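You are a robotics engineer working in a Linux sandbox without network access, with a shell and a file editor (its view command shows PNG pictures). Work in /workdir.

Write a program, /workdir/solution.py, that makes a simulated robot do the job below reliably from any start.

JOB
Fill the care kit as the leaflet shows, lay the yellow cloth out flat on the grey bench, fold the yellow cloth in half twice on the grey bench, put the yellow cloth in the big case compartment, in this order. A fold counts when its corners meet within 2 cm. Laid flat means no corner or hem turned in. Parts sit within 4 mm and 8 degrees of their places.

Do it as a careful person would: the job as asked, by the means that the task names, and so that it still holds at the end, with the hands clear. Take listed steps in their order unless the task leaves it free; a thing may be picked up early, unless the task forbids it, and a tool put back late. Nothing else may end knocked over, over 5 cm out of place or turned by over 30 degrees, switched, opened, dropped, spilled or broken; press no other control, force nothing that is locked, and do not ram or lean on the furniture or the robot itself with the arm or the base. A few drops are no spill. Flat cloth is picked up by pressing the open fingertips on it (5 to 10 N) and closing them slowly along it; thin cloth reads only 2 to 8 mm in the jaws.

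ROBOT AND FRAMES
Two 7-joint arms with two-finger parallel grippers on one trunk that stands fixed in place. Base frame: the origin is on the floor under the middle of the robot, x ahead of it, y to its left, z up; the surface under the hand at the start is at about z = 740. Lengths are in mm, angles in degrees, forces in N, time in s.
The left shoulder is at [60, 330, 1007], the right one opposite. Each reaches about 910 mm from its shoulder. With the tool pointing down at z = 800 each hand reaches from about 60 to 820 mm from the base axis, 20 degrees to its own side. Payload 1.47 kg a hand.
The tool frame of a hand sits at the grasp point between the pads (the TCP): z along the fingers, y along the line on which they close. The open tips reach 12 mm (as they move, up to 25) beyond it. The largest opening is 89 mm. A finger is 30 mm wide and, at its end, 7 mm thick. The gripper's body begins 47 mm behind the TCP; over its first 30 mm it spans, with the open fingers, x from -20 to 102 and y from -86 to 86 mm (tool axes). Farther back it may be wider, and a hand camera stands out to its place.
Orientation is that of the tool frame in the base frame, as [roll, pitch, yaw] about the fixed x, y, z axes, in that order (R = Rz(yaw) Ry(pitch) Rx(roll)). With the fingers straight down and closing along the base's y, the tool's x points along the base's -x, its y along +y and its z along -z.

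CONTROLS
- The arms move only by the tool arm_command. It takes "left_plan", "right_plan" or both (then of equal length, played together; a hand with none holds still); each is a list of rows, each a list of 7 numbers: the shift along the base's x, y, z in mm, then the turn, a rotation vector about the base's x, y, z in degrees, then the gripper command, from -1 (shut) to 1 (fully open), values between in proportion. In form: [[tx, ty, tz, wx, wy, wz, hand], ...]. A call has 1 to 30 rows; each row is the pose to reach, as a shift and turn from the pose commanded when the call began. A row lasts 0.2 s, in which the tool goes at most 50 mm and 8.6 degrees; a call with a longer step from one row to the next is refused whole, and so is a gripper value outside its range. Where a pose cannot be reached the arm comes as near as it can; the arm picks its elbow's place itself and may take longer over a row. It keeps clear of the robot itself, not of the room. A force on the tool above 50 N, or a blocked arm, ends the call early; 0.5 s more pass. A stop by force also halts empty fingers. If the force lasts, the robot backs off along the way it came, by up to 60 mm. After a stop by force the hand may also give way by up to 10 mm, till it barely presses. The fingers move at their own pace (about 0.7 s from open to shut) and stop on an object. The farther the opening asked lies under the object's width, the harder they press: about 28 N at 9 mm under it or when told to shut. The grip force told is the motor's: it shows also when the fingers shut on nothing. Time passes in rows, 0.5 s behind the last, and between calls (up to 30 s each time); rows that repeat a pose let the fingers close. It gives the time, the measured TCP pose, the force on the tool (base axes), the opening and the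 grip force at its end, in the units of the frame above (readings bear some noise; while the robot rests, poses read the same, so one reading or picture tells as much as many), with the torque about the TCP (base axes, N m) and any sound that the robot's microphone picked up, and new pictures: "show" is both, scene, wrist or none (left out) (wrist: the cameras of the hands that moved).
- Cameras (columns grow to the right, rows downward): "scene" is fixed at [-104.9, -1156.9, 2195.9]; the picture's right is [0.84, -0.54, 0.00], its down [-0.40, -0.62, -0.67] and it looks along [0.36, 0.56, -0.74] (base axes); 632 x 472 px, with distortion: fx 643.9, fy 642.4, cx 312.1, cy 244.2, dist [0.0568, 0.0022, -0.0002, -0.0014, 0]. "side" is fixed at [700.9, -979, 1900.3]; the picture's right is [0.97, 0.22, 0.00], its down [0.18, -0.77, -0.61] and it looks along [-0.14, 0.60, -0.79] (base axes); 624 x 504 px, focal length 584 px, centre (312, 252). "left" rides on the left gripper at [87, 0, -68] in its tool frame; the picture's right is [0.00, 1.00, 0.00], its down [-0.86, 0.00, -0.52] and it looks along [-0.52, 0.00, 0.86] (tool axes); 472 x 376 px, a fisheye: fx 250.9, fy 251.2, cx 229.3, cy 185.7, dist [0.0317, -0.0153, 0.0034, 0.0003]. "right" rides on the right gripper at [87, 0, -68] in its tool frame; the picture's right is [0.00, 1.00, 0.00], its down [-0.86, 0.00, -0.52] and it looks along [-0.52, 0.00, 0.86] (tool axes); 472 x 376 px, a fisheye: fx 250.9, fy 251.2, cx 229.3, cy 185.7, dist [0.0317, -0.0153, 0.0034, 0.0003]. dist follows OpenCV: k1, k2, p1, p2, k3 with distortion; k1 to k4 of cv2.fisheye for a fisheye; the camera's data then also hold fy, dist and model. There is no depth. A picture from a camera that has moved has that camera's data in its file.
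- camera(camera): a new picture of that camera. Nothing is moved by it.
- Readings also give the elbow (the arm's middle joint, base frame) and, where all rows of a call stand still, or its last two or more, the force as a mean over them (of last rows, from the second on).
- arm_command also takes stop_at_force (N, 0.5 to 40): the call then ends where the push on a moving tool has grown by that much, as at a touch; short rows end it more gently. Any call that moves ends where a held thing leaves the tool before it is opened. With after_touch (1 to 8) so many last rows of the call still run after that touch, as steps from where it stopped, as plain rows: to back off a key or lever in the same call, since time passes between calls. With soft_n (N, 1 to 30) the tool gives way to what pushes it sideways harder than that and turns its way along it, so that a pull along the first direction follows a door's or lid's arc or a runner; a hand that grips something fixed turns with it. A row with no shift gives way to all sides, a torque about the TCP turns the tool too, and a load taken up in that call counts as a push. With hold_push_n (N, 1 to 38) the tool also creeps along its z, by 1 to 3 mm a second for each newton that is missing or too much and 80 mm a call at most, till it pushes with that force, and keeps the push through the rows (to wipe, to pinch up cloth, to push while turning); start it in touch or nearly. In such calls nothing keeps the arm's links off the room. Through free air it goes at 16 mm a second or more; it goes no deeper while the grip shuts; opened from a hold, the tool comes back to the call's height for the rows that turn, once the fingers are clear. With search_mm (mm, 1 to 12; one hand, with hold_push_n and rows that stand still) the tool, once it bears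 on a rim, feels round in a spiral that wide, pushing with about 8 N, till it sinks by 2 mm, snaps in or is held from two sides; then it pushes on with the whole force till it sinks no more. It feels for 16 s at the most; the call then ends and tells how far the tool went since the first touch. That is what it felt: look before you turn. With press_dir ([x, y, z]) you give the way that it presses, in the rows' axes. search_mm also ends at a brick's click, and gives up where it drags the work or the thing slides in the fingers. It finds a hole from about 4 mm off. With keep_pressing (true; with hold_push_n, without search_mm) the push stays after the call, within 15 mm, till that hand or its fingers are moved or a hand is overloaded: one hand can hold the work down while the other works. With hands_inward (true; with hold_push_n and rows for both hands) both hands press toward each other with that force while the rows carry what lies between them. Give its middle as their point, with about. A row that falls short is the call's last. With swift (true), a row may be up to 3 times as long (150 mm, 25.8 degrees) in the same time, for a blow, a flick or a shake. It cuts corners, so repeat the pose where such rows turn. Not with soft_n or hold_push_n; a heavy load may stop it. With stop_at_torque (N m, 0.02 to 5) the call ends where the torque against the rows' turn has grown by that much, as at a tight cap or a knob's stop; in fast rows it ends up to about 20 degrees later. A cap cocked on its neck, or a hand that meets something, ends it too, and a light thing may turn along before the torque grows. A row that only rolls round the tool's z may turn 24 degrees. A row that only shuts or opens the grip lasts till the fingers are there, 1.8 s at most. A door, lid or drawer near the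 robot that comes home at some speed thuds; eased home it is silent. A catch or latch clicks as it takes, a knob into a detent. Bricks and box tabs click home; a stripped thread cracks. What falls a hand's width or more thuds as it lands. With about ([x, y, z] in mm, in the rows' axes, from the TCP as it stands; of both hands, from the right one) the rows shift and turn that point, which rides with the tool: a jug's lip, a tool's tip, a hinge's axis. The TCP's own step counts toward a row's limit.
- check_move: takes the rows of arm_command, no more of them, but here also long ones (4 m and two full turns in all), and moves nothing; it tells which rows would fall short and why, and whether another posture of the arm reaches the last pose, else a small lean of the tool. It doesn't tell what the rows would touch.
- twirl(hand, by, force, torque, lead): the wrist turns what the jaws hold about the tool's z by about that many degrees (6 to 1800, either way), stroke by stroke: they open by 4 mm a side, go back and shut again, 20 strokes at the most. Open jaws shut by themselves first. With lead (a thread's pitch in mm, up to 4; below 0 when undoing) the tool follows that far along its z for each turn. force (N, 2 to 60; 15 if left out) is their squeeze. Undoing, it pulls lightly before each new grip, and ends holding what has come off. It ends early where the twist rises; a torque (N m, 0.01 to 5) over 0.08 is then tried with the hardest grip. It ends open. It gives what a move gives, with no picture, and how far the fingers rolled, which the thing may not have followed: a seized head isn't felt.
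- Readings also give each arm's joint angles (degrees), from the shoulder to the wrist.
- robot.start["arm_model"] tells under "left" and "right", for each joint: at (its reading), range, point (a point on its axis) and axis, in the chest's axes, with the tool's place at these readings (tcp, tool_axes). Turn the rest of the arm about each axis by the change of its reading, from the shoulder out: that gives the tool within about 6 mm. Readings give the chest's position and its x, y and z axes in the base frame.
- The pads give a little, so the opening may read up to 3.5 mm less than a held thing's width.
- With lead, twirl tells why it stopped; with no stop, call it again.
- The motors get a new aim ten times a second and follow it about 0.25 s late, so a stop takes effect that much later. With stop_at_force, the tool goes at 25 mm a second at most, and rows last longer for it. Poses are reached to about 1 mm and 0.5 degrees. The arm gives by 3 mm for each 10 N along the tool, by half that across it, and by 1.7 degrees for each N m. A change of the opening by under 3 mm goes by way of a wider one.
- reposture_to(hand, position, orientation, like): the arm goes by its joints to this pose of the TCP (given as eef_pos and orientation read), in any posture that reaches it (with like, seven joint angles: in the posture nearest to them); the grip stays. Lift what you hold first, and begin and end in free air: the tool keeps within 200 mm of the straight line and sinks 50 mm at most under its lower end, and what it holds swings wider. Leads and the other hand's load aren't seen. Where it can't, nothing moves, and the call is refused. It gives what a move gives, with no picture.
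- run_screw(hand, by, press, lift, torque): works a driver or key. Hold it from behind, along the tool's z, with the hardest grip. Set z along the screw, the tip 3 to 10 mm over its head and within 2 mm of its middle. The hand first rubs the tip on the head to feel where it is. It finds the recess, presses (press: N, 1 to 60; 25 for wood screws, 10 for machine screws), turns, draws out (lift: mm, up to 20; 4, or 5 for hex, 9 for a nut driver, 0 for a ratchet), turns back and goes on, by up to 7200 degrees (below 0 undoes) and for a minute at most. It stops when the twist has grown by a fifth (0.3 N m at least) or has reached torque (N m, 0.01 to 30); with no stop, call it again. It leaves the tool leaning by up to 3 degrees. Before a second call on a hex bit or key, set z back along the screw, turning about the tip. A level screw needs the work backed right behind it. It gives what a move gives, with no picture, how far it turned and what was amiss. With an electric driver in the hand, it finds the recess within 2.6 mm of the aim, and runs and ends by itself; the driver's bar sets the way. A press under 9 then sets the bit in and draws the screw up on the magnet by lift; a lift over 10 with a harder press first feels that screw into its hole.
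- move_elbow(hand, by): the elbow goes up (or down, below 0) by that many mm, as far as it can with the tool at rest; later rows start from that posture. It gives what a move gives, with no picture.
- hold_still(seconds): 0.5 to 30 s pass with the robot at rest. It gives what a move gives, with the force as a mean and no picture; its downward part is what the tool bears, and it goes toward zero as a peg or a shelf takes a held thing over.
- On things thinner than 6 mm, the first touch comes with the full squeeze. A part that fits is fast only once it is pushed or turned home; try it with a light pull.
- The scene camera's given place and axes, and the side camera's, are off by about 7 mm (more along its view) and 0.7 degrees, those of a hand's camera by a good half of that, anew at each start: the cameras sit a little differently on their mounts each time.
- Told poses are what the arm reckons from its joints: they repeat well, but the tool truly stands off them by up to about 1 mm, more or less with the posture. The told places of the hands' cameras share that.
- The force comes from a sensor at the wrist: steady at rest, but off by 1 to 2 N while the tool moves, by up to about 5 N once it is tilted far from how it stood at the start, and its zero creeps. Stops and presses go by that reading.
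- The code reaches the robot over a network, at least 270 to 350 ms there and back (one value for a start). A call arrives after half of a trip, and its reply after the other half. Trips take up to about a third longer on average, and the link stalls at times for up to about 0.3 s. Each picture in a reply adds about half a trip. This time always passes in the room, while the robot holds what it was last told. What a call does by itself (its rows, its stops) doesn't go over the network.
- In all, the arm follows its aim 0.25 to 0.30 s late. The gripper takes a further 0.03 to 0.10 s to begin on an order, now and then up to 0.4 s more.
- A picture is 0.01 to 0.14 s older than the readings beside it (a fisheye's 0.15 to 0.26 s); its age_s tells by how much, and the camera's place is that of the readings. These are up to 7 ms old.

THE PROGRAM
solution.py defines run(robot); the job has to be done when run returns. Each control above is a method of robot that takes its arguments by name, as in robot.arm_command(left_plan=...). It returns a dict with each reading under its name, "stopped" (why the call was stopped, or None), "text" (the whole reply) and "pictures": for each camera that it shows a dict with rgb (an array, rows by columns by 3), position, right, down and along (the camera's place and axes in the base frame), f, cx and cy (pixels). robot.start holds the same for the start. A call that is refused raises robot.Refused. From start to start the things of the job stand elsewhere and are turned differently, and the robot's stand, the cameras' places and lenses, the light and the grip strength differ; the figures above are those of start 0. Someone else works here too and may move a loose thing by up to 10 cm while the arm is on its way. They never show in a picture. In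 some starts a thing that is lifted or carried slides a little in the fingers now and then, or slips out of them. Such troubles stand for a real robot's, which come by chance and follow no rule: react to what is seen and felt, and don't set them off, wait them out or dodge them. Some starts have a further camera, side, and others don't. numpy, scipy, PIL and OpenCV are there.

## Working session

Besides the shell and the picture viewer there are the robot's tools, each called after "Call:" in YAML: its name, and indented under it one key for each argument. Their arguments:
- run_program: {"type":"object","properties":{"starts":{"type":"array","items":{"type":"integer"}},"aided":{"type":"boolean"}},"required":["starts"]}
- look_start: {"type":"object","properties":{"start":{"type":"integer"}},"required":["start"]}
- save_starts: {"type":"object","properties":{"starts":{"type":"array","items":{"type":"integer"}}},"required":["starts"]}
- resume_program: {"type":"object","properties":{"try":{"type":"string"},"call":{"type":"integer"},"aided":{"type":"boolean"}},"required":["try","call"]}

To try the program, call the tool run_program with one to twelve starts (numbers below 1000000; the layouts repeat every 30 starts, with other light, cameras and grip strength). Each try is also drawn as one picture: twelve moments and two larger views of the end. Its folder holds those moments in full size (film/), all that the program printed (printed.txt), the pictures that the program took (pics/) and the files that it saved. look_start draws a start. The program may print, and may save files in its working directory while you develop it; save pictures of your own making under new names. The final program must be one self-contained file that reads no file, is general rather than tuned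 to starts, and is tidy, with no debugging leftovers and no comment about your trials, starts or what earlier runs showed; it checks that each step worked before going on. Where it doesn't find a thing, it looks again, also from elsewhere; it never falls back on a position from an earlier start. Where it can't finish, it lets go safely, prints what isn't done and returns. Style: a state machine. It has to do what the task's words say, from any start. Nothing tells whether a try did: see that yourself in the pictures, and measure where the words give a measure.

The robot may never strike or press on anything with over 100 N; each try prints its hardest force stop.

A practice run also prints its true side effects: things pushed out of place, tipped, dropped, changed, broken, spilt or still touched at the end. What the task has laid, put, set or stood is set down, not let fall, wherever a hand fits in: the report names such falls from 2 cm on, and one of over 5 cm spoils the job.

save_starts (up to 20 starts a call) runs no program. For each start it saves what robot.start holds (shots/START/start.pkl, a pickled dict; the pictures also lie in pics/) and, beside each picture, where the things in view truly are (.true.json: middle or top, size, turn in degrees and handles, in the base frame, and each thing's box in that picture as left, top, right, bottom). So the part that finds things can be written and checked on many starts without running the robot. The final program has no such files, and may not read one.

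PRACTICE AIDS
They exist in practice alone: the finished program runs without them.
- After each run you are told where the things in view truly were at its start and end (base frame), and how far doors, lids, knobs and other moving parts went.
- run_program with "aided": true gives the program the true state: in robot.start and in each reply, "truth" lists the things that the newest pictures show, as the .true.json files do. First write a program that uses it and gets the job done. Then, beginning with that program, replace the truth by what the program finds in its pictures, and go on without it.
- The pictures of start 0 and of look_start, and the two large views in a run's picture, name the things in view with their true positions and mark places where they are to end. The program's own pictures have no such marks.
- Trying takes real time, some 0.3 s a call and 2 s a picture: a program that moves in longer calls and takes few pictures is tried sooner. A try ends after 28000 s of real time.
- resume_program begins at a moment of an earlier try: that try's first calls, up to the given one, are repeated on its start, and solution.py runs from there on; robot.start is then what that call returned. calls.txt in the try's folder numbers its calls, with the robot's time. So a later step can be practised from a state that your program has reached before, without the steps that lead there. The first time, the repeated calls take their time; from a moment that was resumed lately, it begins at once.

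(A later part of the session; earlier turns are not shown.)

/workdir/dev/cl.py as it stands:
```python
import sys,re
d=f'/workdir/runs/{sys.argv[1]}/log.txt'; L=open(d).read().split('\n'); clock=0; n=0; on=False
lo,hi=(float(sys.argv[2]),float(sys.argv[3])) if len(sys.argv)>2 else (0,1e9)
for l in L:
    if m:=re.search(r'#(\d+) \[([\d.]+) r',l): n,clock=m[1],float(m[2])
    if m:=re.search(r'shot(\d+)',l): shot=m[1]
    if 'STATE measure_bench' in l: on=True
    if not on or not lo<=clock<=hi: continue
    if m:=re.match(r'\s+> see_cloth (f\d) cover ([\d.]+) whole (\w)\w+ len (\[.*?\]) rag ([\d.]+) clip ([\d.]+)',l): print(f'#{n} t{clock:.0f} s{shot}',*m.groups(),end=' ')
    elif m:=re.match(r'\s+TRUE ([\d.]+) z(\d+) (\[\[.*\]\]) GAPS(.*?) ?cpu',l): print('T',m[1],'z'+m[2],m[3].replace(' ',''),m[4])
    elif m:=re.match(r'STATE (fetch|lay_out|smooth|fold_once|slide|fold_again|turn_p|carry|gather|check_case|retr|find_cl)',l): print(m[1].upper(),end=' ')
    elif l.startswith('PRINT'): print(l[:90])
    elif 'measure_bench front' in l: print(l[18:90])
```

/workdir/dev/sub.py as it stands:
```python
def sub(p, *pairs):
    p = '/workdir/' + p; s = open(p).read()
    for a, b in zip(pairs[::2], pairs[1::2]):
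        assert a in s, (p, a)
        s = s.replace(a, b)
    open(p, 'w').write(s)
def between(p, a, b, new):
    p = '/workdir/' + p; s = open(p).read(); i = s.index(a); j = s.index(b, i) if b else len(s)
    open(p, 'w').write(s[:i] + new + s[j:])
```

```bash
cd /workdir; ls; ls /tmp/src_before_1000; wc -l src/*; cat /tmp/ed1.py
```

```text
dev
mk
mkx
pics
runs
shots
solution.py
src
start0
v
a_geometry.py
b_motion.py
c_vision.py
d_things.py
e_grips.py
f_cloth.py
g_worker.py
h_kit.py
i_cloth.py
z_run.py
   116 src/a_geometry.py
   185 src/b_motion.py
   205 src/c_vision.py
   290 src/d_things.py
   135 src/e_grips.py
   204 src/f_cloth.py
    75 src/g_worker.py
   283 src/h_kit.py
   506 src/i_cloth.py
    16 src/z_run.py
  2015 total
import sys; sys.path.insert(0,'/workdir/dev')
from sub import sub, between
B,F,G,H,I=[f'/workdir/src/{n}.py' for n in ('b_motion','f_cloth','g_worker','h_kit','i_cloth')]

open(B,'a').write('''
    def settle(self, hand):
        """Repostures an arm whose shoulder has drifted far round, as it soon runs into a joint's end then."""
        like = self.model[hand].posture(*self.pose(hand))
        if like is not None and abs(like - self.joints(hand))[:3].max() > 45:
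            with suppress(Trouble):
                self.reposture(hand, *self.pose(hand))
''')

# ---- cloth measures
between(F,'''    def dog_ears(self, outline):''','''    def fit_sides''','')
sub(F,'''        self.fit_sides()
        self.tips = sorted([*self.matched_tips(one, other), *self.dog_ears(one)], key=lambda tip: -tip.merit)
''','''        self.fit_sides()
        self.tips = sorted(self.matched_tips(one, other), key=lambda tip: -tip.merit)
        self.heights = np.array([max((tip.place[2] - self.z for tip in self.tips if norm(tip.place[:2] - corner) < 25), default=0)
                                 for corner in self.corners])
''',
'''They give corners (anticlockwise) and lengths; ragged tells
        how far the outline strays from them, and clipped how far it stays short of a corner."""''',
'''They give corners (anticlockwise) and lengths; clips tell how far
        the outline stays short of each corner, and ragged how far it strays from the sides elsewhere."""''',
'''        self.ragged = np.min([abs(cross(direction, self.points - point)) for point, direction in lines], 0).max()
        self.clipped = max(norm(self.points - corner).min() for corner in self.corners)
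''','''        apart = norm(self.points[:, None] - self.corners)
        self.clips = apart.min(0)
        elsewhere = self.points[(apart > 1.5 * self.clips + 8).all(1)]
        self.ragged = np.min([abs(cross(direction, elsewhere - point)) for point, direction in lines], 0).max(initial=0)
''')
between(F,'''    def is_taut(self):''','''    def measures''','''    def is_taut(self, slack=11):
        """Whether the four sides have their full length and stand square."""
        askew = np.ptp(norm(self.corners[:2] - self.corners[2:]))
        return self.lengths.min() > SIDE - slack and askew < 9 + slack and self.cover > 0.88 and self.clips.max() < 60

    def lies_flat(self):
        return self.is_taut() and self.ragged < 6.5 and self.clips.max() < TURNED_IN

    def worst_corner(self):
        """The corner that is most turned in or up: where it belongs, the direction out of it, and how far short it is."""
        k = np.argmax(np.maximum(self.clips / TURNED_IN, self.heights / TURNED_UP))
        return self.corners[k], unit(self.corners[k] - self.corners.mean(0)), self.clips[k]

''')
sub(F,'SIDE = 312.0\n','SIDE = 312.0\nTURNED_IN, TURNED_UP = 12.0, 6.0\n',
'''over.max() < 12 and self.ragged < 13 + unseen / 5''','''over.max() < 12 and max(self.ragged, self.clips.max() - 4) < 13 + unseen / 5''')

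# ---- press moves up to the Worker
s=open(I).read()
a=s.index('    def press(self, hands'); b=s.index('    def lift(self')
press=s[a:b]; s=s[:a]+s[b:]
a=s.index('def behind_tips'); b=s.index('def overhead'); bt=s[a:b]; s=s[:a]+s[b:]
open(I,'w').write(s)
sub(G,'    def back_off(',press.replace('on the cloth,','down,')+'    def back_off(','PARKED = {',bt+'PARKED = {',
    '''        self.missed = False
''','''        self.missed = False
        self.random = np.random.default_rng(0)
''')

sub(H,'''        raise Trouble(f"no grip fits the {due.name}")
''','''        return self.drag_part

    def drag_part(self):
        """Draws the part that is due, but that no grip fits, to where it has more room, under the shut fingertips."""
        part = next(part for part in PARTS if part not in self.seated)
        room, points = self.room(without=part), self.loose[part](part.rims)
        around, top = room.ground.widened(30), vec(self.loose[part].place[:2], points[:, 2].max())
        shifts = [vec(60 * toward(angle), 0) for angle in self.random.uniform(0, 360, 24)]
        shifts = [shift for shift in shifts if room.ground.clearance(points + np.linspace(shift / 4, shift, 4)[:, None]).min() > -4]
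        touches = [behind_tips(Pose(top, down(yaw))) for yaw in (180, 135, 225, 90, 270)]
        touches = [touch for touch in touches if room.reaches(touch) and room.snug.clearance(touch(hand_points(0)[1])).min() > 15]
        if not shifts or not touches:
            raise Trouble(f"no grip fits the {part.name}")
        shift = min(shifts, key=lambda shift: norm(top + shift - self.board.place) / 60 - around.clearance(points + shift).clip(max=0).mean())
        self.arms.asked["right"] = 0.0
        self.travel("right", touches[0].raised(25))
        if self.feel_along("right", touches[0].raised(-15), force=3) > 2:
            self.press(["right"], 4, 0, {"right": shift[:2]}, pace=4)
        self.rise("right", 90)
        return self.find_parts
''')

sub(I,'''        self.was_flat, self.stowed, self.relays = False, False, 0
        self.random = np.random.default_rng(0)
''','''        self.was_flat = self.stowed = False
        self.relays = self.sweeps = self.scrapes = 0
''',
'''    def see_cloth(self, place, z):
        """Measures the cloth from two places over it; None if it is not near that place."""
        self.arms.asked["left"], cloth = FULLY_OPEN, None
''','''    def see_cloth(self, place):
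        """Measures the cloth from two places over it; None if it is not near that place."""
        self.arms.asked["left"], cloth, z = FULLY_OPEN, None, BENCH_Z + (2, 4, 7)[self.folds]
''',
'''            place = cloth.middle
        return cloth
''','''            place = cloth.middle
        for hand in HANDS:
            self.arms.settle(hand)
        return cloth
''')
between(I,'''    def scoop(self, x):''','''    def clear_case''','''    def move_upper_finger(self, openings):
        """Takes the leaning left hand through these openings while its lower fingertip stays where it is."""
        arms, tool, first, rows = self.arms, self.arms.tool("left"), self.arms.opening("left"), []
        for arms.asked["left"] in openings:
            wider, longer = arms.asked["left"] - first, tip_reach(arms.asked["left"]) - tip_reach(first)
            rows.append([*map(float, tool @ [0, np.sign(tool[2, 1]) * wider / 2, -longer]), 0, 0, 0, arms.grip_value("left")])
        arms.call("arm_command", left_plan=rows)

    def let_slip(self, *shifts):
        """Opens the leaning left hand and draws it out from under the cloth's end."""
        self.arms.set_fingers({"left": self.arms.opening("left") + 7})
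        self.move_upper_finger([*np.linspace(self.arms.asked["left"], 36, 5)[1:], 36])
        self.arms.go(left=[(self.arms.place("left") + shift, None) for shift in shifts], step=10)

    def scoop(self, x):
        """Takes the end of the cloth that hangs over the bench's left edge between the fingers; returns the
        fingertips' station."""
        arms, tool = self.arms, down(180, -LEFTWARD * 55)

        def lower_tip_at(out, up):
            return behind_tips(Pose(vec(x, self.brink + out, BENCH_Z + up) + tool[:, 1] * np.sign(tool[2, 1]) * 40, tool), 80)

        arms.asked["left"] = 80.0
        arms.go(left=[lower_tip_at(64, 130)])
        arms.settle("left")
        arms.go(left=[lower_tip_at(64, -20)])
        for out in (5.5, 8.5, 11.5):
            arms.go(left=[lower_tip_at(60, -43), lower_tip_at(out + 12, -43)], step=14)
            if not arms.move(left=[lower_tip_at(out, -43), lower_tip_at(out, 0)], step=5, stop_at_force=8):
                break
        else:
            raise Trouble("the lower finger does not get past the bench's edge")
        self.move_upper_finger([70, 60, 50, 40, 30, 20, 10, 0, 0, 0, 0])
        if not self.holds_cloth("left"):
            raise Trouble("the fingers did not close on the cloth's end")
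        return vec(arms.pose("left")([0, 0, tip_reach(0)]), 55)

''')
sub(I,'''            self.cloth = self.see_cloth(vec(520, y), BENCH_Z + 2)
            if self.cloth:
                self.goal = self.cloth.middle
                return self.judge_cloth if self.folds else self.choose_step
''','''            self.cloth = self.see_cloth(vec(520, y))
            if self.cloth:
                return self.choose_step
''','self.see_cloth(self.goal, BENCH_Z + (2, 4, 7)[self.folds])','self.see_cloth(self.goal)')
between(I,'''    def choose_step(self):''','''    def choose_corners''','''    def choose_step(self):
        """Goes on if the cloth's outline shows that the steps so far have worked, else back to laying it out."""
        cloth = self.cloth
        unseen = 25 * (cloth.points[:, 1].max() > self.brink - 5)
        if cloth.middle[1] < self.board.place[1] + 230:
            return self.check_case if self.folds == 2 else self.retrieve_cloth
        if self.folds == 2 and cloth.measures(SIDE / 2, SIDE / 2, unseen):
            return self.turn_packet
        if self.folds and cloth.measures(SIDE, SIDE / 2, unseen):
            self.folds = 1
            return self.slide_strip
        self.folds, self.was_flat = 0, cloth.lies_flat()
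        return self.choose_flattening

    def choose_flattening(self):
        """Sees to the corners of a cloth that lies nearly flat, smooths it while that helps, or lays it out anew."""
        cloth = self.cloth
        turned_in, turned_up = cloth.clips.max() > TURNED_IN, cloth.heights.max() > TURNED_UP
        if cloth.is_taut(20) and self.sweeps < max(turned_in, 2 * turned_up):
            return self.sweep_corner
        if cloth.is_taut(20) and turned_in and self.scrapes < 5:
            return self.scrape_corner
        if self.was_flat or (cloth.is_taut() and self.relays > 5):
            return self.fold_once
        self.sights.append(cloth)
        gains = len(self.sights) < 3 or cloth.cover > self.sights[-3].cover + 0.02 or (len(self.sights) < 5 and cloth.cover > 0.93)
        if cloth.is_spread() and gains and sum(sight.is_taut() for sight in self.sights) < 2:
            return self.smooth_cloth
        self.relays += cloth.is_taut()
        return self.choose_corners

''')
sub(I,'''        stations = [abreast(vec(end - lead * back, y, BENCH_Z + up), half, 90, yaws, lean * (back > 0))
                    for back, up in ((320, 315), (310, 285), (255, 240), (0, 32), (0, 4))]
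''','''        for share in (1, 0.85, 0.7, 0.55):
            stations = [abreast(vec(end - lead * share * back, y, BENCH_Z + up), half, 90, yaws, lean * (back > 0))
                        for back, up in ((320, 315), (310, 285), (255, 240), (0, 32), (0, 4))]
            if all(self.rooms[hand].reaches(stations[0][hand]) for hand in HANDS):
                break
''','''        self.goal, self.sights = vec(end - 95 * lead, y), []
''','''        self.goal, self.sights, self.sweeps = vec(end - 95 * lead, y), [], 0
''','''    def fold_x(self):''','''    def sweep_corner(self):
        """Passes the fingertips outward just above a corner, which lays it down if it is turned up or over."""
        corner, outward, short = self.cloth.worst_corner()
        self.sweeps += 1
        ways = [(hand, way) for hand in HANDS for way in self.ways_onto(hand, corner + 20 * outward, left_of(outward), 0, (0, 180, 90, 270))]
        for hand, way in ways[:1]:
            if hand == "right":
                self.clear_bench()
            stations = [behind_tips(Pose(vec(corner - back * outward, BENCH_Z + up), way.axes))
                        for back, up in ((2 * short + 34, 16), (2 * short + 16, 3.5), (-22, 3.5), (-30, 45))]
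            self.arms.asked[hand] = 0.0
            self.travel(hand, stations[0].raised(40))
            self.arms.go(**{hand: stations}, step=8)
        self.goal = self.cloth.middle
        return self.judge_cloth

    def scrape_corner(self):
        """Draws a corner that is turned under over the bench's left edge, which catches it and turns it out."""
        corner, outward, short = self.cloth.worst_corner()
        self.scrapes += 1
        for spot in self.ways_onto("left", corner - (2 * short + 45) * outward, left_of(outward), PINCH, (0, 180, -20, 20, 160, 200)):
            axes = turn(UP * (90 - bearing(outward))) @ spot.axes
            way = [behind_tips(Pose([self.fold_x() + 90, self.brink + out, BENCH_Z + up], axes))
                   for out, up in ((-60, short + 75), (30, short + 60), (30, 6), (-70 - short, 6))]
            if all(self.reaches("left", pose) for pose in way):
                self.pinch({"left": spot}, 7)
                self.arms.go(left=[behind_tips(spot).raised(short + 75), *way[:2]], step=30)
                self.arms.go(left=way[2:], step=7)
                self.unpinch(["left"])
                self.goal, self.sights, self.tried = vec(self.zone[0], self.brink - 230), [], []
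                return self.judge_cloth
        return self.choose_corners

    def fold_x(self):''',
'self.brink + 33)','self.brink + 29)','first[1] + 23)','first[1] + 20)',
'''        arms.set_fingers({"left": 10})
        arms.go(left=[(arms.place("left") + away, None) for away in ([0, -35, 8], [0, -45, 60])], step=10)
''','''        self.let_slip([0, -35, 8], [0, -45, 60])
''','''        arms, (middle, along, length, _) = self.arms, self.cloth.frame(LEFTWARD)
        end, other_end''','''        middle, along, length, _ = self.cloth.frame(LEFTWARD)
        end, other_end''',
'self.brink + 37 - SIDE / 4','self.brink + 32 - SIDE / 4','''        if (abs(aim - middle) < [15, 8]).all() and abs(spin) < 5:''','''        if (abs(aim - middle) < [20, 7]).all() and abs(spin) < 8:''',
'''        arms.set_fingers({"left": 14})
        arms.go(left=[(arms.place("left") + away, None) for away in ([0, 22, 22], [0, 35, 80])], step=10)
''','''        self.let_slip([0, 22, 22], [0, 35, 80])
''','''        arms, middle = self.arms, self.cloth.frame(LEFTWARD)[0]
''','''        middle = self.cloth.frame(LEFTWARD)[0]
''','''            shift = np.clip(self.zone[0] + 110 - max(arms.place(hand)[0] for hand in holding), -200, 300)
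            arms.move(**{hand: [(vec(arms.place(hand)[:2] + [shift, 0], BENCH_Z + 30), None)] for hand in holding}, step=25)
            self.unpinch(holding)
''','''            places = {hand: vec(arms.place(hand)[:2], max(arms.place(hand)[2], BENCH_Z + 220)) for hand in holding}
            arms.move(**{hand: [(places[hand], None)] for hand in holding}, step=25)
            if len(holding) == 1:
                arms.settle(*holding)
            shift = self.zone + [50, 0] - np.mean(list(places.values()), 0)[:2]
            arms.go(**{hand: [Pose(vec(places[hand][:2] + share * shift, z), down(arms.present_pose(hand)[3]))
                              for share, z in ((0.8, BENCH_Z + 200), (1, BENCH_Z + 30))] for hand in holding}, step=25)
            self.unpinch(holding)
''','''                self.folds, self.sights, self.goal = 0, [], self.zone - [0, 60]
''','''                self.folds, self.sights, self.goal = 0, [], self.zone - [0, 60]
''')
```

```bash
cd /workdir; cat dev/sub.py; cat mk; cat dev/spy.py; cat dev/log.py; cat dev/whole.py dev/clothonly.py
```

```text
def sub(p, *pairs):
    p = '/workdir/' + p; s = open(p).read()
    for a, b in zip(pairs[::2], pairs[1::2]):
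        assert a in s, (p, a)
        s = s.replace(a, b)
    open(p, 'w').write(s)
def between(p, a, b, new):
    p = '/workdir/' + p; s = open(p).read(); i = s.index(a); j = s.index(b, i) if b else len(s)
    open(p, 'w').write(s[:i] + new + s[j:])
#!/bin/sh
# ./mk [dev files to insert before the run loop]
extra=""; for n in "$@"; do extra="$extra dev/$n.py"; done
cat src/[a-y]_*.py dev/log.py $extra src/z_run.py dev/spy.py > solution.py
import functools, traceback
_run = run; _print = print
def print(*a): log('PRINT', *a)
def _spy(cls, name, after=None):
    f = getattr(cls, name)
    @functools.wraps(f)
    def g(self, *a, **k):
        t = time.process_time()
        if not a and not k: log('STATE', name)
        r = f(self, *a, **k)
        if after: log('   >', name, after(self, r, *a), f'cpu{time.process_time()-t:.1f}')
        return r
    setattr(cls, name, g)
def _pp(p): return f'{p.place.round(1)} t{angle_between(p.axes[:, 2], UP):.0f}'
def _tr(name):
    t = TRUTH.get(name); return f"TRUE {t['centre']} t{t['tilt']}" if t else ''
def _mv(s, r):
    m = s.move
    return m and f'{m.part.name} {getattr(s.carry_on, "__name__", 0)} grip {m.grip.place.round(0)} pitch {angle_between(m.grip.axes[:, 2], -UP):.0f} open {m.opening:.0f} from {_pp(m.start)} {np.round(vec(*yaw_and_lean((m.start @ m.grip).axes)))} to {m.goal.place.round()} {np.round(vec(*yaw_and_lean((m.goal @ m.grip).axes)))}'
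_AFTER = dict(choose_move=_mv, find_case=lambda s, r: f'{s.case.place.round(1)} {bearing(s.case.axes[:, 0]):.2f} {s.cameras["right"].mount.round(2)} ' + _tr('care kit case'),
    find_parts=lambda s, r: [f'{p.name} {_pp(q)} {_tr(p.name)}' for p, q in s.loose.items()],
    see_load=lambda s, r, v: f'{s.in_hand[1].place.round(1)} planned {s.move.grip.inverse().place.round(1)} {_pp(v.hand_pose @ s.in_hand[1])} {_tr(s.move.part.name)}',
    sits_right=lambda s, r, p, v: f'{p.name} {r} {_pp(s.case @ p.seat())} {_tr(p.name)}')
def _ct(s=None):
    t = TRUTH.get('yellow cloth')
    if not t: return ''
    c = np.array(t['own_corners']); g = ' '.join(f'{i}{j}:{int(norm(c[i] - c[j]))}' for i, j in ((0, 3), (1, 2), (0, 1), (2, 3), (0, 2), (1, 3)) if norm(c[i] - c[j]) < 60)
    return f"TRUE {t['lies_open']} z{t['top_z']:.0f} {c.astype(int).tolist()} GAPS {g}"
def _sc(s, c, *a):
    if not c: return 'NONE ' + _ct()
    return (f'f{s.folds} cover {c.cover:.2f} whole {c.whole} len {c.lengths.round().astype(int).tolist()} rag {c.ragged:.1f} clip {c.clipped:.1f} quad {c.corners.round().astype(int).tolist()} tips '
            + ' '.join(f'({t.place[0]:.0f},{t.place[1]:.0f},{t.place[2]:.0f}):{t.merit:.2f}' for t in c.tips[:5]) + '\n        ' + _ct())
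_AFTER.update(check_case=lambda s, r: _sc(s, s.cloth), see_cloth=_sc, measure_bench=lambda s, r: f"front {s.front:.1f} brink {s.brink:.1f} zone {s.zone.round()} case {s.case.place.round(1)} mount {s.cameras['left'].mount.round(3).tolist()}",
              pinch=lambda s, r, spots, *a: [(h, spots[h].place[:2].round().tolist(), s.arms.opening(h)) for h in spots], scoop=lambda s, r, *a: (r.round(1), s.arms.opening('left')))
for _c in ClothStates.__mro__[:-1]:
    for _n, _f in list(vars(_c).items()):
        if callable(_f) and (_n in _AFTER or (_f.__code__.co_argcount == 1 and _n not in ('standing', '__init__', 'fold_x', 'clear_case', 'clear_bench', 'view_case') and (_f.__doc__ or _c is not Worker) and _n not in getattr(_c, '_quiet', ()))): _spy(_c, _n, _AFTER.get(_n))
_fit = fit_to_edges
def fit_to_edges(thing, pose, views, *a, **k):
    r = _fit(thing, pose, views, *a, **k)
    if len(views) == 1: log('     fit', getattr(thing, 'name', 'case'), (r[0].place - pose.place).round(1), turn_vector(r[0].axes @ pose.axes.T).round(1), f'share {r[1]:.2f}', f'trust {thing.trust(r[0], views, r[1]):.2f}' if hasattr(thing, 'trust') else '')
    return r
def run(robot):
    try: _run(Spy(robot))
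    except Exception: print('CRASH', traceback.format_exc())
    finally: dump(); log('CPU', time.process_time())

IDS={0: [390.2, 37.1, 1080.1], 1: [446.7, 120.7, 1045.0], 2: [458.3, 64.5, 1003.2], 3: [436.1, 154.7, 1043.3], 4: [375.2, 111.3, 1082.3], 5: [443.9, 130.0, 1006.1], 6: [385.0, 71.3, 1082.6], 7: [427.5, 177.1, 1065.0], 8: [465.5, 258.7, 1006.6], 9: [376.8, 105.6, 1073.5], 10: [409.2, 216.1, 1054.6], 11: [409.6, 215.2, 1024.5], 12: [413.9, 205.7, 1073.8], 13: [453.0, 95.2, 1008.0], 14: [381.1, 91.6, 1056.9], 15: [445.9, 123.8, 1014.9], 16: [388.1, 52.9, 1072.0], 17: [447.7, 117.7, 1051.4], 18: [422.3, 190.7, 1086.5], 19: [415.1, 205.7, 1058.5], 20: [479.5, 235.7, 1010.5], 21: [437.2, 151.9, 1048.4], 22: [362.3, 147.7, 1094.4], 23: [375.9, 107.7, 1091.6], 24: [469.9, 138.4, 1002.6], 25: [416.9, 200.3, 1069.5], 26: [429.4, 174.6, 1070.9], 27: [390.4, 31.1, 1095.3], 28: [365.9, 139.4, 1097.1], 29: [451.9, 99.5, 1050.6]}

import pickle, builtins, time
def which(robot): return min(IDS,key=lambda i: np.linalg.norm(np.subtract(IDS[i],robot.start['left_eef_pos'])))
LOG = open('log.txt', 'w'); TRUTH = {}; SHOTS = []
def log(*a): builtins.print(*a, file=LOG, flush=True)
def note(rep):
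    for t in rep.get('truth') or []: TRUTH[t['name']] = t
    for name, p in (rep.get('pictures') or {}).items():
        SHOTS.append(dict(name=name, pic=p, truth=rep.get('truth'), readings={k: v for k, v in (rep if 'left_eef_pos' in rep else LAST[0]).items() if k not in ('pictures', 'truth')}))
LAST = [None]; LIMIT = [1e9]
class Spy:
    def __init__(s, robot):
        s._r = robot; s.start = robot.start; s.Refused = robot.Refused; s.n = 0; LAST[0] = robot.start; note(robot.start)
    def __getattr__(s, name):
        def f(**k):
            t = time.time(); s.n += 1
            try: rep = getattr(s._r, name)(**k)
            except s.Refused as e:
                log('  #', s.n, name, 'REFUSED', e); raise
            note(rep)
            if (rep.get('clock') or 0) > LIMIT[0]: raise TimeoutError('dev limit')
            hs = [h for h in HANDS if h + '_plan' in k or k.get('hand') == h]
            if 'left_eef_pos' in rep: LAST[0] = rep
            extra = [l for l in rep['text'].split('\n') if 'reach' in l or 'sound' in l or 'heard' in l or 'short' in l]
            log(f"  #{s.n} [{rep.get('clock')} r{time.time()-t:.0f}] {name[:7]}", k.get('camera', ''), f'shot{len(SHOTS)-1}' if rep.get('pictures') else '', *[f"{h[0].upper()} {rep[h+'_eef_pos']} y{yaw_and_lean(Rotation.from_euler('xyz', rep[h+'_orientation'], degrees=True).as_matrix())[0]:.0f} j7 {rep[h+'_joint angles'][6]:.0f} w{rep[h+'_width']} F{rep[h+'_force']}" for h in hs if h + '_eef_pos' in rep], (rep['stopped'] or '')[:75], *extra)
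            return rep
        return f
def dump(): pickle.dump(SHOTS, open('shots.pkl', 'wb'))
def ticket(name):
    import os
    for n in range(100):
        try: os.mkdir(f'/tmp/ticket_{name}_{n}'); return n
        except FileExistsError: pass

LIMIT[0] = 1050

KitStates.choose_move = lambda s: s.measure_bench
LIMIT[0] = 600
```

```bash
cd /workdir; cp /tmp/src_before_1000/* src/; sed -i "s#f'/workdir/src/{n}.py'#f'src/{n}.py'#" /tmp/ed1.py; python3 /tmp/ed1.py && echo OK
sed -i 's/clip {c\.clipped:\.1f} quad {c.corners.round().astype(int).tolist()}/clip {c.clips.max():.1f} quad {c.corners.round().astype(int).tolist()} h {c.heights.round().astype(int).tolist()}/' dev/spy.py
sed -i 's/fetch|lay_out|smooth|/fetch|lay_out|smooth|sweep|scrape|/' dev/cl.py dev/steps.py
cat src/a_geometry.py src/b_motion.py
```

```text
OK
from collections import Counter
from contextlib import suppress
from copy import copy
from dataclasses import dataclass
from itertools import permutations, product

import cv2
import numpy as np
from scipy import ndimage, optimize
from scipy.spatial.transform import Rotation

# Lengths are in mm, angles in degrees, forces in N; places are in the base frame.
BENCH_Z = 740.0
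HANDS = ("left", "right")
UP = np.array([0.0, 0.0, 1.0])
FULLY_OPEN = 88.8
HOVER_Z = BENCH_Z + 140


class Trouble(Exception):
    """A step did not work; the machine recovers and looks anew."""


# ------------------------------------------------------------------ geometry

def vec(*parts):
    return np.hstack(parts).astype(float)


def norm(v):
    return np.linalg.norm(v, axis=-1)


def unit(v):
    v = np.asarray(v, float)
    return v / np.maximum(norm(v), 1e-9)[..., None]


def turn(rotation_vector):
    return Rotation.from_rotvec(rotation_vector, degrees=True).as_matrix()


def turn_vector(matrix):
    return Rotation.from_matrix(matrix).as_rotvec(degrees=True)


def swing(a, b):
    """The shortest turn that takes direction a to direction b."""
    axis = np.cross(a, b)
    return turn(unit(axis) * np.degrees(np.arctan2(norm(axis), np.dot(a, b))))


def angle_between(a, b):
    return np.degrees(np.arccos(np.clip(np.sum(unit(a) * unit(b), axis=-1), -1, 1)))


def bearing(v):
    return np.degrees(np.arctan2(v[1], v[0]))


def toward(angle):
    return np.array([np.cos(np.radians(angle)), np.sin(np.radians(angle))])


def wrap(angle, period=360.0):
    return (angle + period / 2) % period - period / 2


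def down(yaw, lean=(0.0, 0.0)):
    """Tool axes with the fingers down. The camera rides on the side opposite to the yaw's
    direction; the fingertips are swung along the level vector lean by its length in degrees."""
    return turn([lean[1], -lean[0], 0]) @ turn([0, 0, yaw]) @ np.diag([-1.0, 1.0, -1.0])


def yaw_and_lean(axes):
    lean = swing(-UP, axes[:, 2])
    about = turn_vector(lean)
    return bearing(-(lean.T @ axes)[:, 0]), np.array([-about[1], about[0]])


class Pose:
    """A place with axes; pose(points) takes a thing's own points to the frame in which it stands."""

    def __init__(self, place=(0, 0, 0), axes=np.eye(3)):
        self.place, self.axes = np.array(place, float), np.array(axes, float)

    def __call__(self, points):
        return np.asarray(points, float) @ self.axes.T + self.place

    def __matmul__(self, other):
        return Pose(self(other.place), self.axes @ other.axes)

    def __iter__(self):
        return iter((self.place, self.axes))

    def own(self, points):
        return (np.asarray(points, float) - self.place) @ self.axes

    def inverse(self):
        return Pose(self.own([0, 0, 0]), self.axes.T)

    def raised(self, by):
        return Pose(self.place + by * UP, self.axes)

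    def moved(self, change):
        """Shifted by change[:3] and turned about its place by the rotation vector change[3:]."""
        return Pose(self.place + change[:3], turn(change[3:]) @ self.axes)


def level_pose(x, y, z, yaw):
    return Pose([x, y, z], turn([0, 0, yaw]))


def tip_reach(opening):
    """How far the fingertips stand out beyond the TCP."""
    return float(np.interp(opening, [0, 15, 30, 50, 70, 89], [25.0, 25.5, 25.1, 23.2, 19.1, 12.5]))


# ---------------------------------------------------------------------- arms

class ArmModel:
    """Kinematics of one arm, to tell beforehand what it can reach."""

    def __init__(self, start, hand):
        model = start["arm_model"][hand]
        chest, axes = np.array(start["chest position"]), np.array(start["chest axes"]).T
        self.at = np.array(model["at"])
        self.low, self.high = np.array(model["range"]).T
        self.points = chest + np.array(model["point"]) @ axes.T
        self.axes = np.array(model["axis"]) @ axes.T
        self.tcp = chest + axes @ model["tcp"]
        self.tool = axes @ np.array(model["tool_axes"]).T
        self.shoulder = self.points[0]
        self.side = 1.0 if hand == "left" else -1.0

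    def forward(self, joints):
        """The TCP, the tool's axes, and each joint's point and axis."""
        total, shift, points, axes = np.eye(3), np.zeros(3), [], []
        for point, axis, own in zip(self.points, self.axes, turn(self.axes * (joints - self.at)[:, None])):
            points.append(total @ point + shift)
            axes.append(total @ axis)
            total = total @ own
            shift = points[-1] - total @ point
        return total @ self.tcp + shift, total @ self.tool, np.array(points), np.array(axes)

    def solve(self, place, tool, joints, margin=4.0):
        """Joint angles near the given ones for a pose, with the elbow kept up; None if out of reach."""
        joints = np.array(joints, float)
        for _ in range(40):
            tcp, now, points, axes = self.forward(joints)
            miss = vec((place - tcp) / 5, turn_vector(tool @ now.T))
            if norm(miss) < 0.2:
                return joints
            jacobian = np.vstack([np.cross(axes, tcp - points).T * np.radians(1) / 5, axes.T])
            inverse = jacobian.T @ np.linalg.inv(jacobian @ jacobian.T + 0.02 * np.eye(6))
            step = inverse @ miss
            joints = np.clip(joints + step * min(1.0, 20 / np.abs(step).max()), self.low + margin, self.high - margin)
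        return None

    def heading(self, place):
        return bearing(place[:2] - self.shoulder[:2])

    def twist(self, place, tool):
        """How far the last joint is wound at a pose; it cannot pass from 360 on to 0."""
        return (yaw_and_lean(tool)[0] - self.heading(place - 247 * tool[:, 2])) % 360

    def posture(self, place, tool):
        """The elbow-up posture for a pose, or None."""
        seed = [-self.side * self.heading(place - 247 * tool[:, 2]), 10, 0, 100, 0, 70,
                self.side * np.clip(self.twist(place, tool) - 180, -165, 165)]
        return self.solve(place, tool, seed)

    def links(self, place, tool):
        """Points along the arm from its elbow to its wrist, at a pose; None if that is out of reach."""
        joints = self.posture(place, tool)
        if joints is None or joints[5] < 20:
            return None
        elbow, forearm, wrist = self.forward(joints)[2][3:6]
        return np.vstack([np.linspace(elbow, forearm, 8), np.linspace(forearm, wrist, 4)])


class Arms:
    """Moves the hands through absolute poses and keeps the newest readings."""

    def __init__(self, robot):
        self.robot = robot
        self.readings = robot.start
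        self.model = {hand: ArmModel(robot.start, hand) for hand in HANDS}
        self.asked = {hand: FULLY_OPEN if self.opening(hand) > 85 else 0.0 for hand in HANDS}

    def place(self, hand):
        return np.array(self.readings[hand + "_eef_pos"], float)

    def tool(self, hand):
        return Rotation.from_euler("xyz", self.readings[hand + "_orientation"], degrees=True).as_matrix()

    def pose(self, hand):
        return Pose(self.place(hand), self.tool(hand))

    def opening(self, hand):
        return self.readings[hand + "_width"]

    def force(self, hand):
        return np.array(self.readings[hand + "_force"], float)

    def joints(self, hand):
        return np.array(self.readings[hand + "_joint angles"], float)

    def call(self, control, **arguments):
        try:
            reply = getattr(self.robot, control)(**arguments)
        except self.robot.Refused as refusal:
            raise Trouble(f"{control} was refused: {refusal}")
        if "left_eef_pos" in reply:
            self.readings = reply
        return reply

    def grip_value(self, hand):
        return float(np.clip(2 * self.asked[hand] / FULLY_OPEN - 1, -1, 1))

    def present_pose(self, hand):
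        """Place, yaw and lean, the yaw counted as the last joint is wound."""
        model, place, tool = self.model[hand], self.place(hand), self.tool(hand)
        yaw, lean = yaw_and_lean(tool)
        wound = model.heading(place - 247 * tool[:, 2]) + 180 + model.side * self.joints(hand)[6]
        return vec(place, wound + wrap(yaw - wound), lean)

    def wound_pose(self, hand, place, tool, before):
        """The same for a pose to come: the yaw is wound so that the last joint stays in its range."""
        if tool is None:
            return vec(place, before[3:])
        yaw, lean = yaw_and_lean(tool)
        heading = self.model[hand].heading(np.asarray(place) - 247 * tool[:, 2])
        near = before[3] + wrap(yaw - before[3])
        return vec(place, near if -12 < near - heading < 372 else heading + (yaw - heading) % 360, lean)

    def move(self, step=45.0, wait=0, turn_step=8.0, **options):
        """Takes left and/or right through lists of (place, tool axes or None), leg by leg together.
        Returns why it stopped early, or None."""
        legs = {hand: options.pop(hand) for hand in HANDS if hand in options}
        poses = {hand: [self.present_pose(hand)] for hand in legs}
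        for leg in zip(*legs.values()):
            ends = {hand: self.wound_pose(hand, *goal, poses[hand][-1]) for hand, goal in zip(legs, leg)}
            changes = [ends[hand] - poses[hand][-1] for hand in legs]
            count = int(np.ceil(max(max(norm(c[:3]) / step, (abs(c[3]) + norm(c[4:])) / turn_step, 1) for c in changes)))
            for hand in legs:
                poses[hand] += list(np.linspace(poses[hand][-1], ends[hand], count + 1)[1:])
        todo = {hand: poses[hand][1:] + poses[hand][-1:] * wait for hand in legs}
        while any(todo.values()):
            plans = {hand: self.rows_for(hand, todo[hand][:30]) for hand in legs}
            count = min(len(rows) for rows in plans.values())
            reply = self.call("arm_command", **{hand + "_plan": plans[hand][:count] for hand in legs}, **options)
            if reply["stopped"]:
                return reply["stopped"]
            for hand in legs:
                if norm(self.place(hand) - todo[hand][count - 1][:3]) > 12 or f"{hand} hand out of reach" in reply["text"]:
                    return f"the {hand} hand fell short"
                todo[hand] = todo[hand][count:]
        return None

    def rows_for(self, hand, poses):
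        place, tool, yaw = self.place(hand), self.tool(hand), self.present_pose(hand)[3]
        rows = []
        for pose in poses:
            if abs(pose[3] - yaw) > 165:
                break
            rows.append([*map(float, pose[:3] - place), *map(float, turn_vector(down(pose[3], pose[4:]) @ tool.T)),
                         self.grip_value(hand)])
        return rows

    def go(self, **legs_and_options):
        """Like move, for ways that have to be gone to their end."""
        stopped = self.move(**legs_and_options)
        if stopped:
            raise Trouble(stopped)

    def set_fingers(self, openings, steps=1, lead_in=0, **options):
        """Brings the fingers of some hands to these openings in some even steps, with the arms at rest."""
        plans = {}
        for hand, opening in openings.items():
            first = self.asked[hand] if self.asked[hand] > self.opening(hand) - 2 else self.opening(hand)
            plans[hand + "_plan"] = [[0] * 6 + [self.grip_value(hand)]] * lead_in
            for self.asked[hand] in np.linspace(first, opening, steps + 1)[1:]:
                plans[hand + "_plan"].append([0] * 6 + [self.grip_value(hand)])
            plans[hand + "_plan"].append([0] * 6 + [self.grip_value(hand)])
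        return self.call("arm_command", **plans, **options)

    def reposture(self, hand, place, tool):
        """Brings an arm into its elbow-up posture; both ends have to lie in free air."""
        like = self.model[hand].posture(place, tool)
        if like is None:
            raise Trouble(f"the {hand} arm has no posture for {np.round(place)}")
        self.call("reposture_to", hand=hand, position=list(map(float, place)), like=list(map(float, like)),
                  orientation=list(map(float, Rotation.from_matrix(tool).as_euler("xyz", degrees=True))))

    def settle(self, hand):
        """Repostures an arm whose shoulder has drifted far round, as it soon runs into a joint's end then."""
        like = self.model[hand].posture(*self.pose(hand))
        if like is not None and abs(like - self.joints(hand))[:3].max() > 45:
            with suppress(Trouble):
                self.reposture(hand, *self.pose(hand))
```

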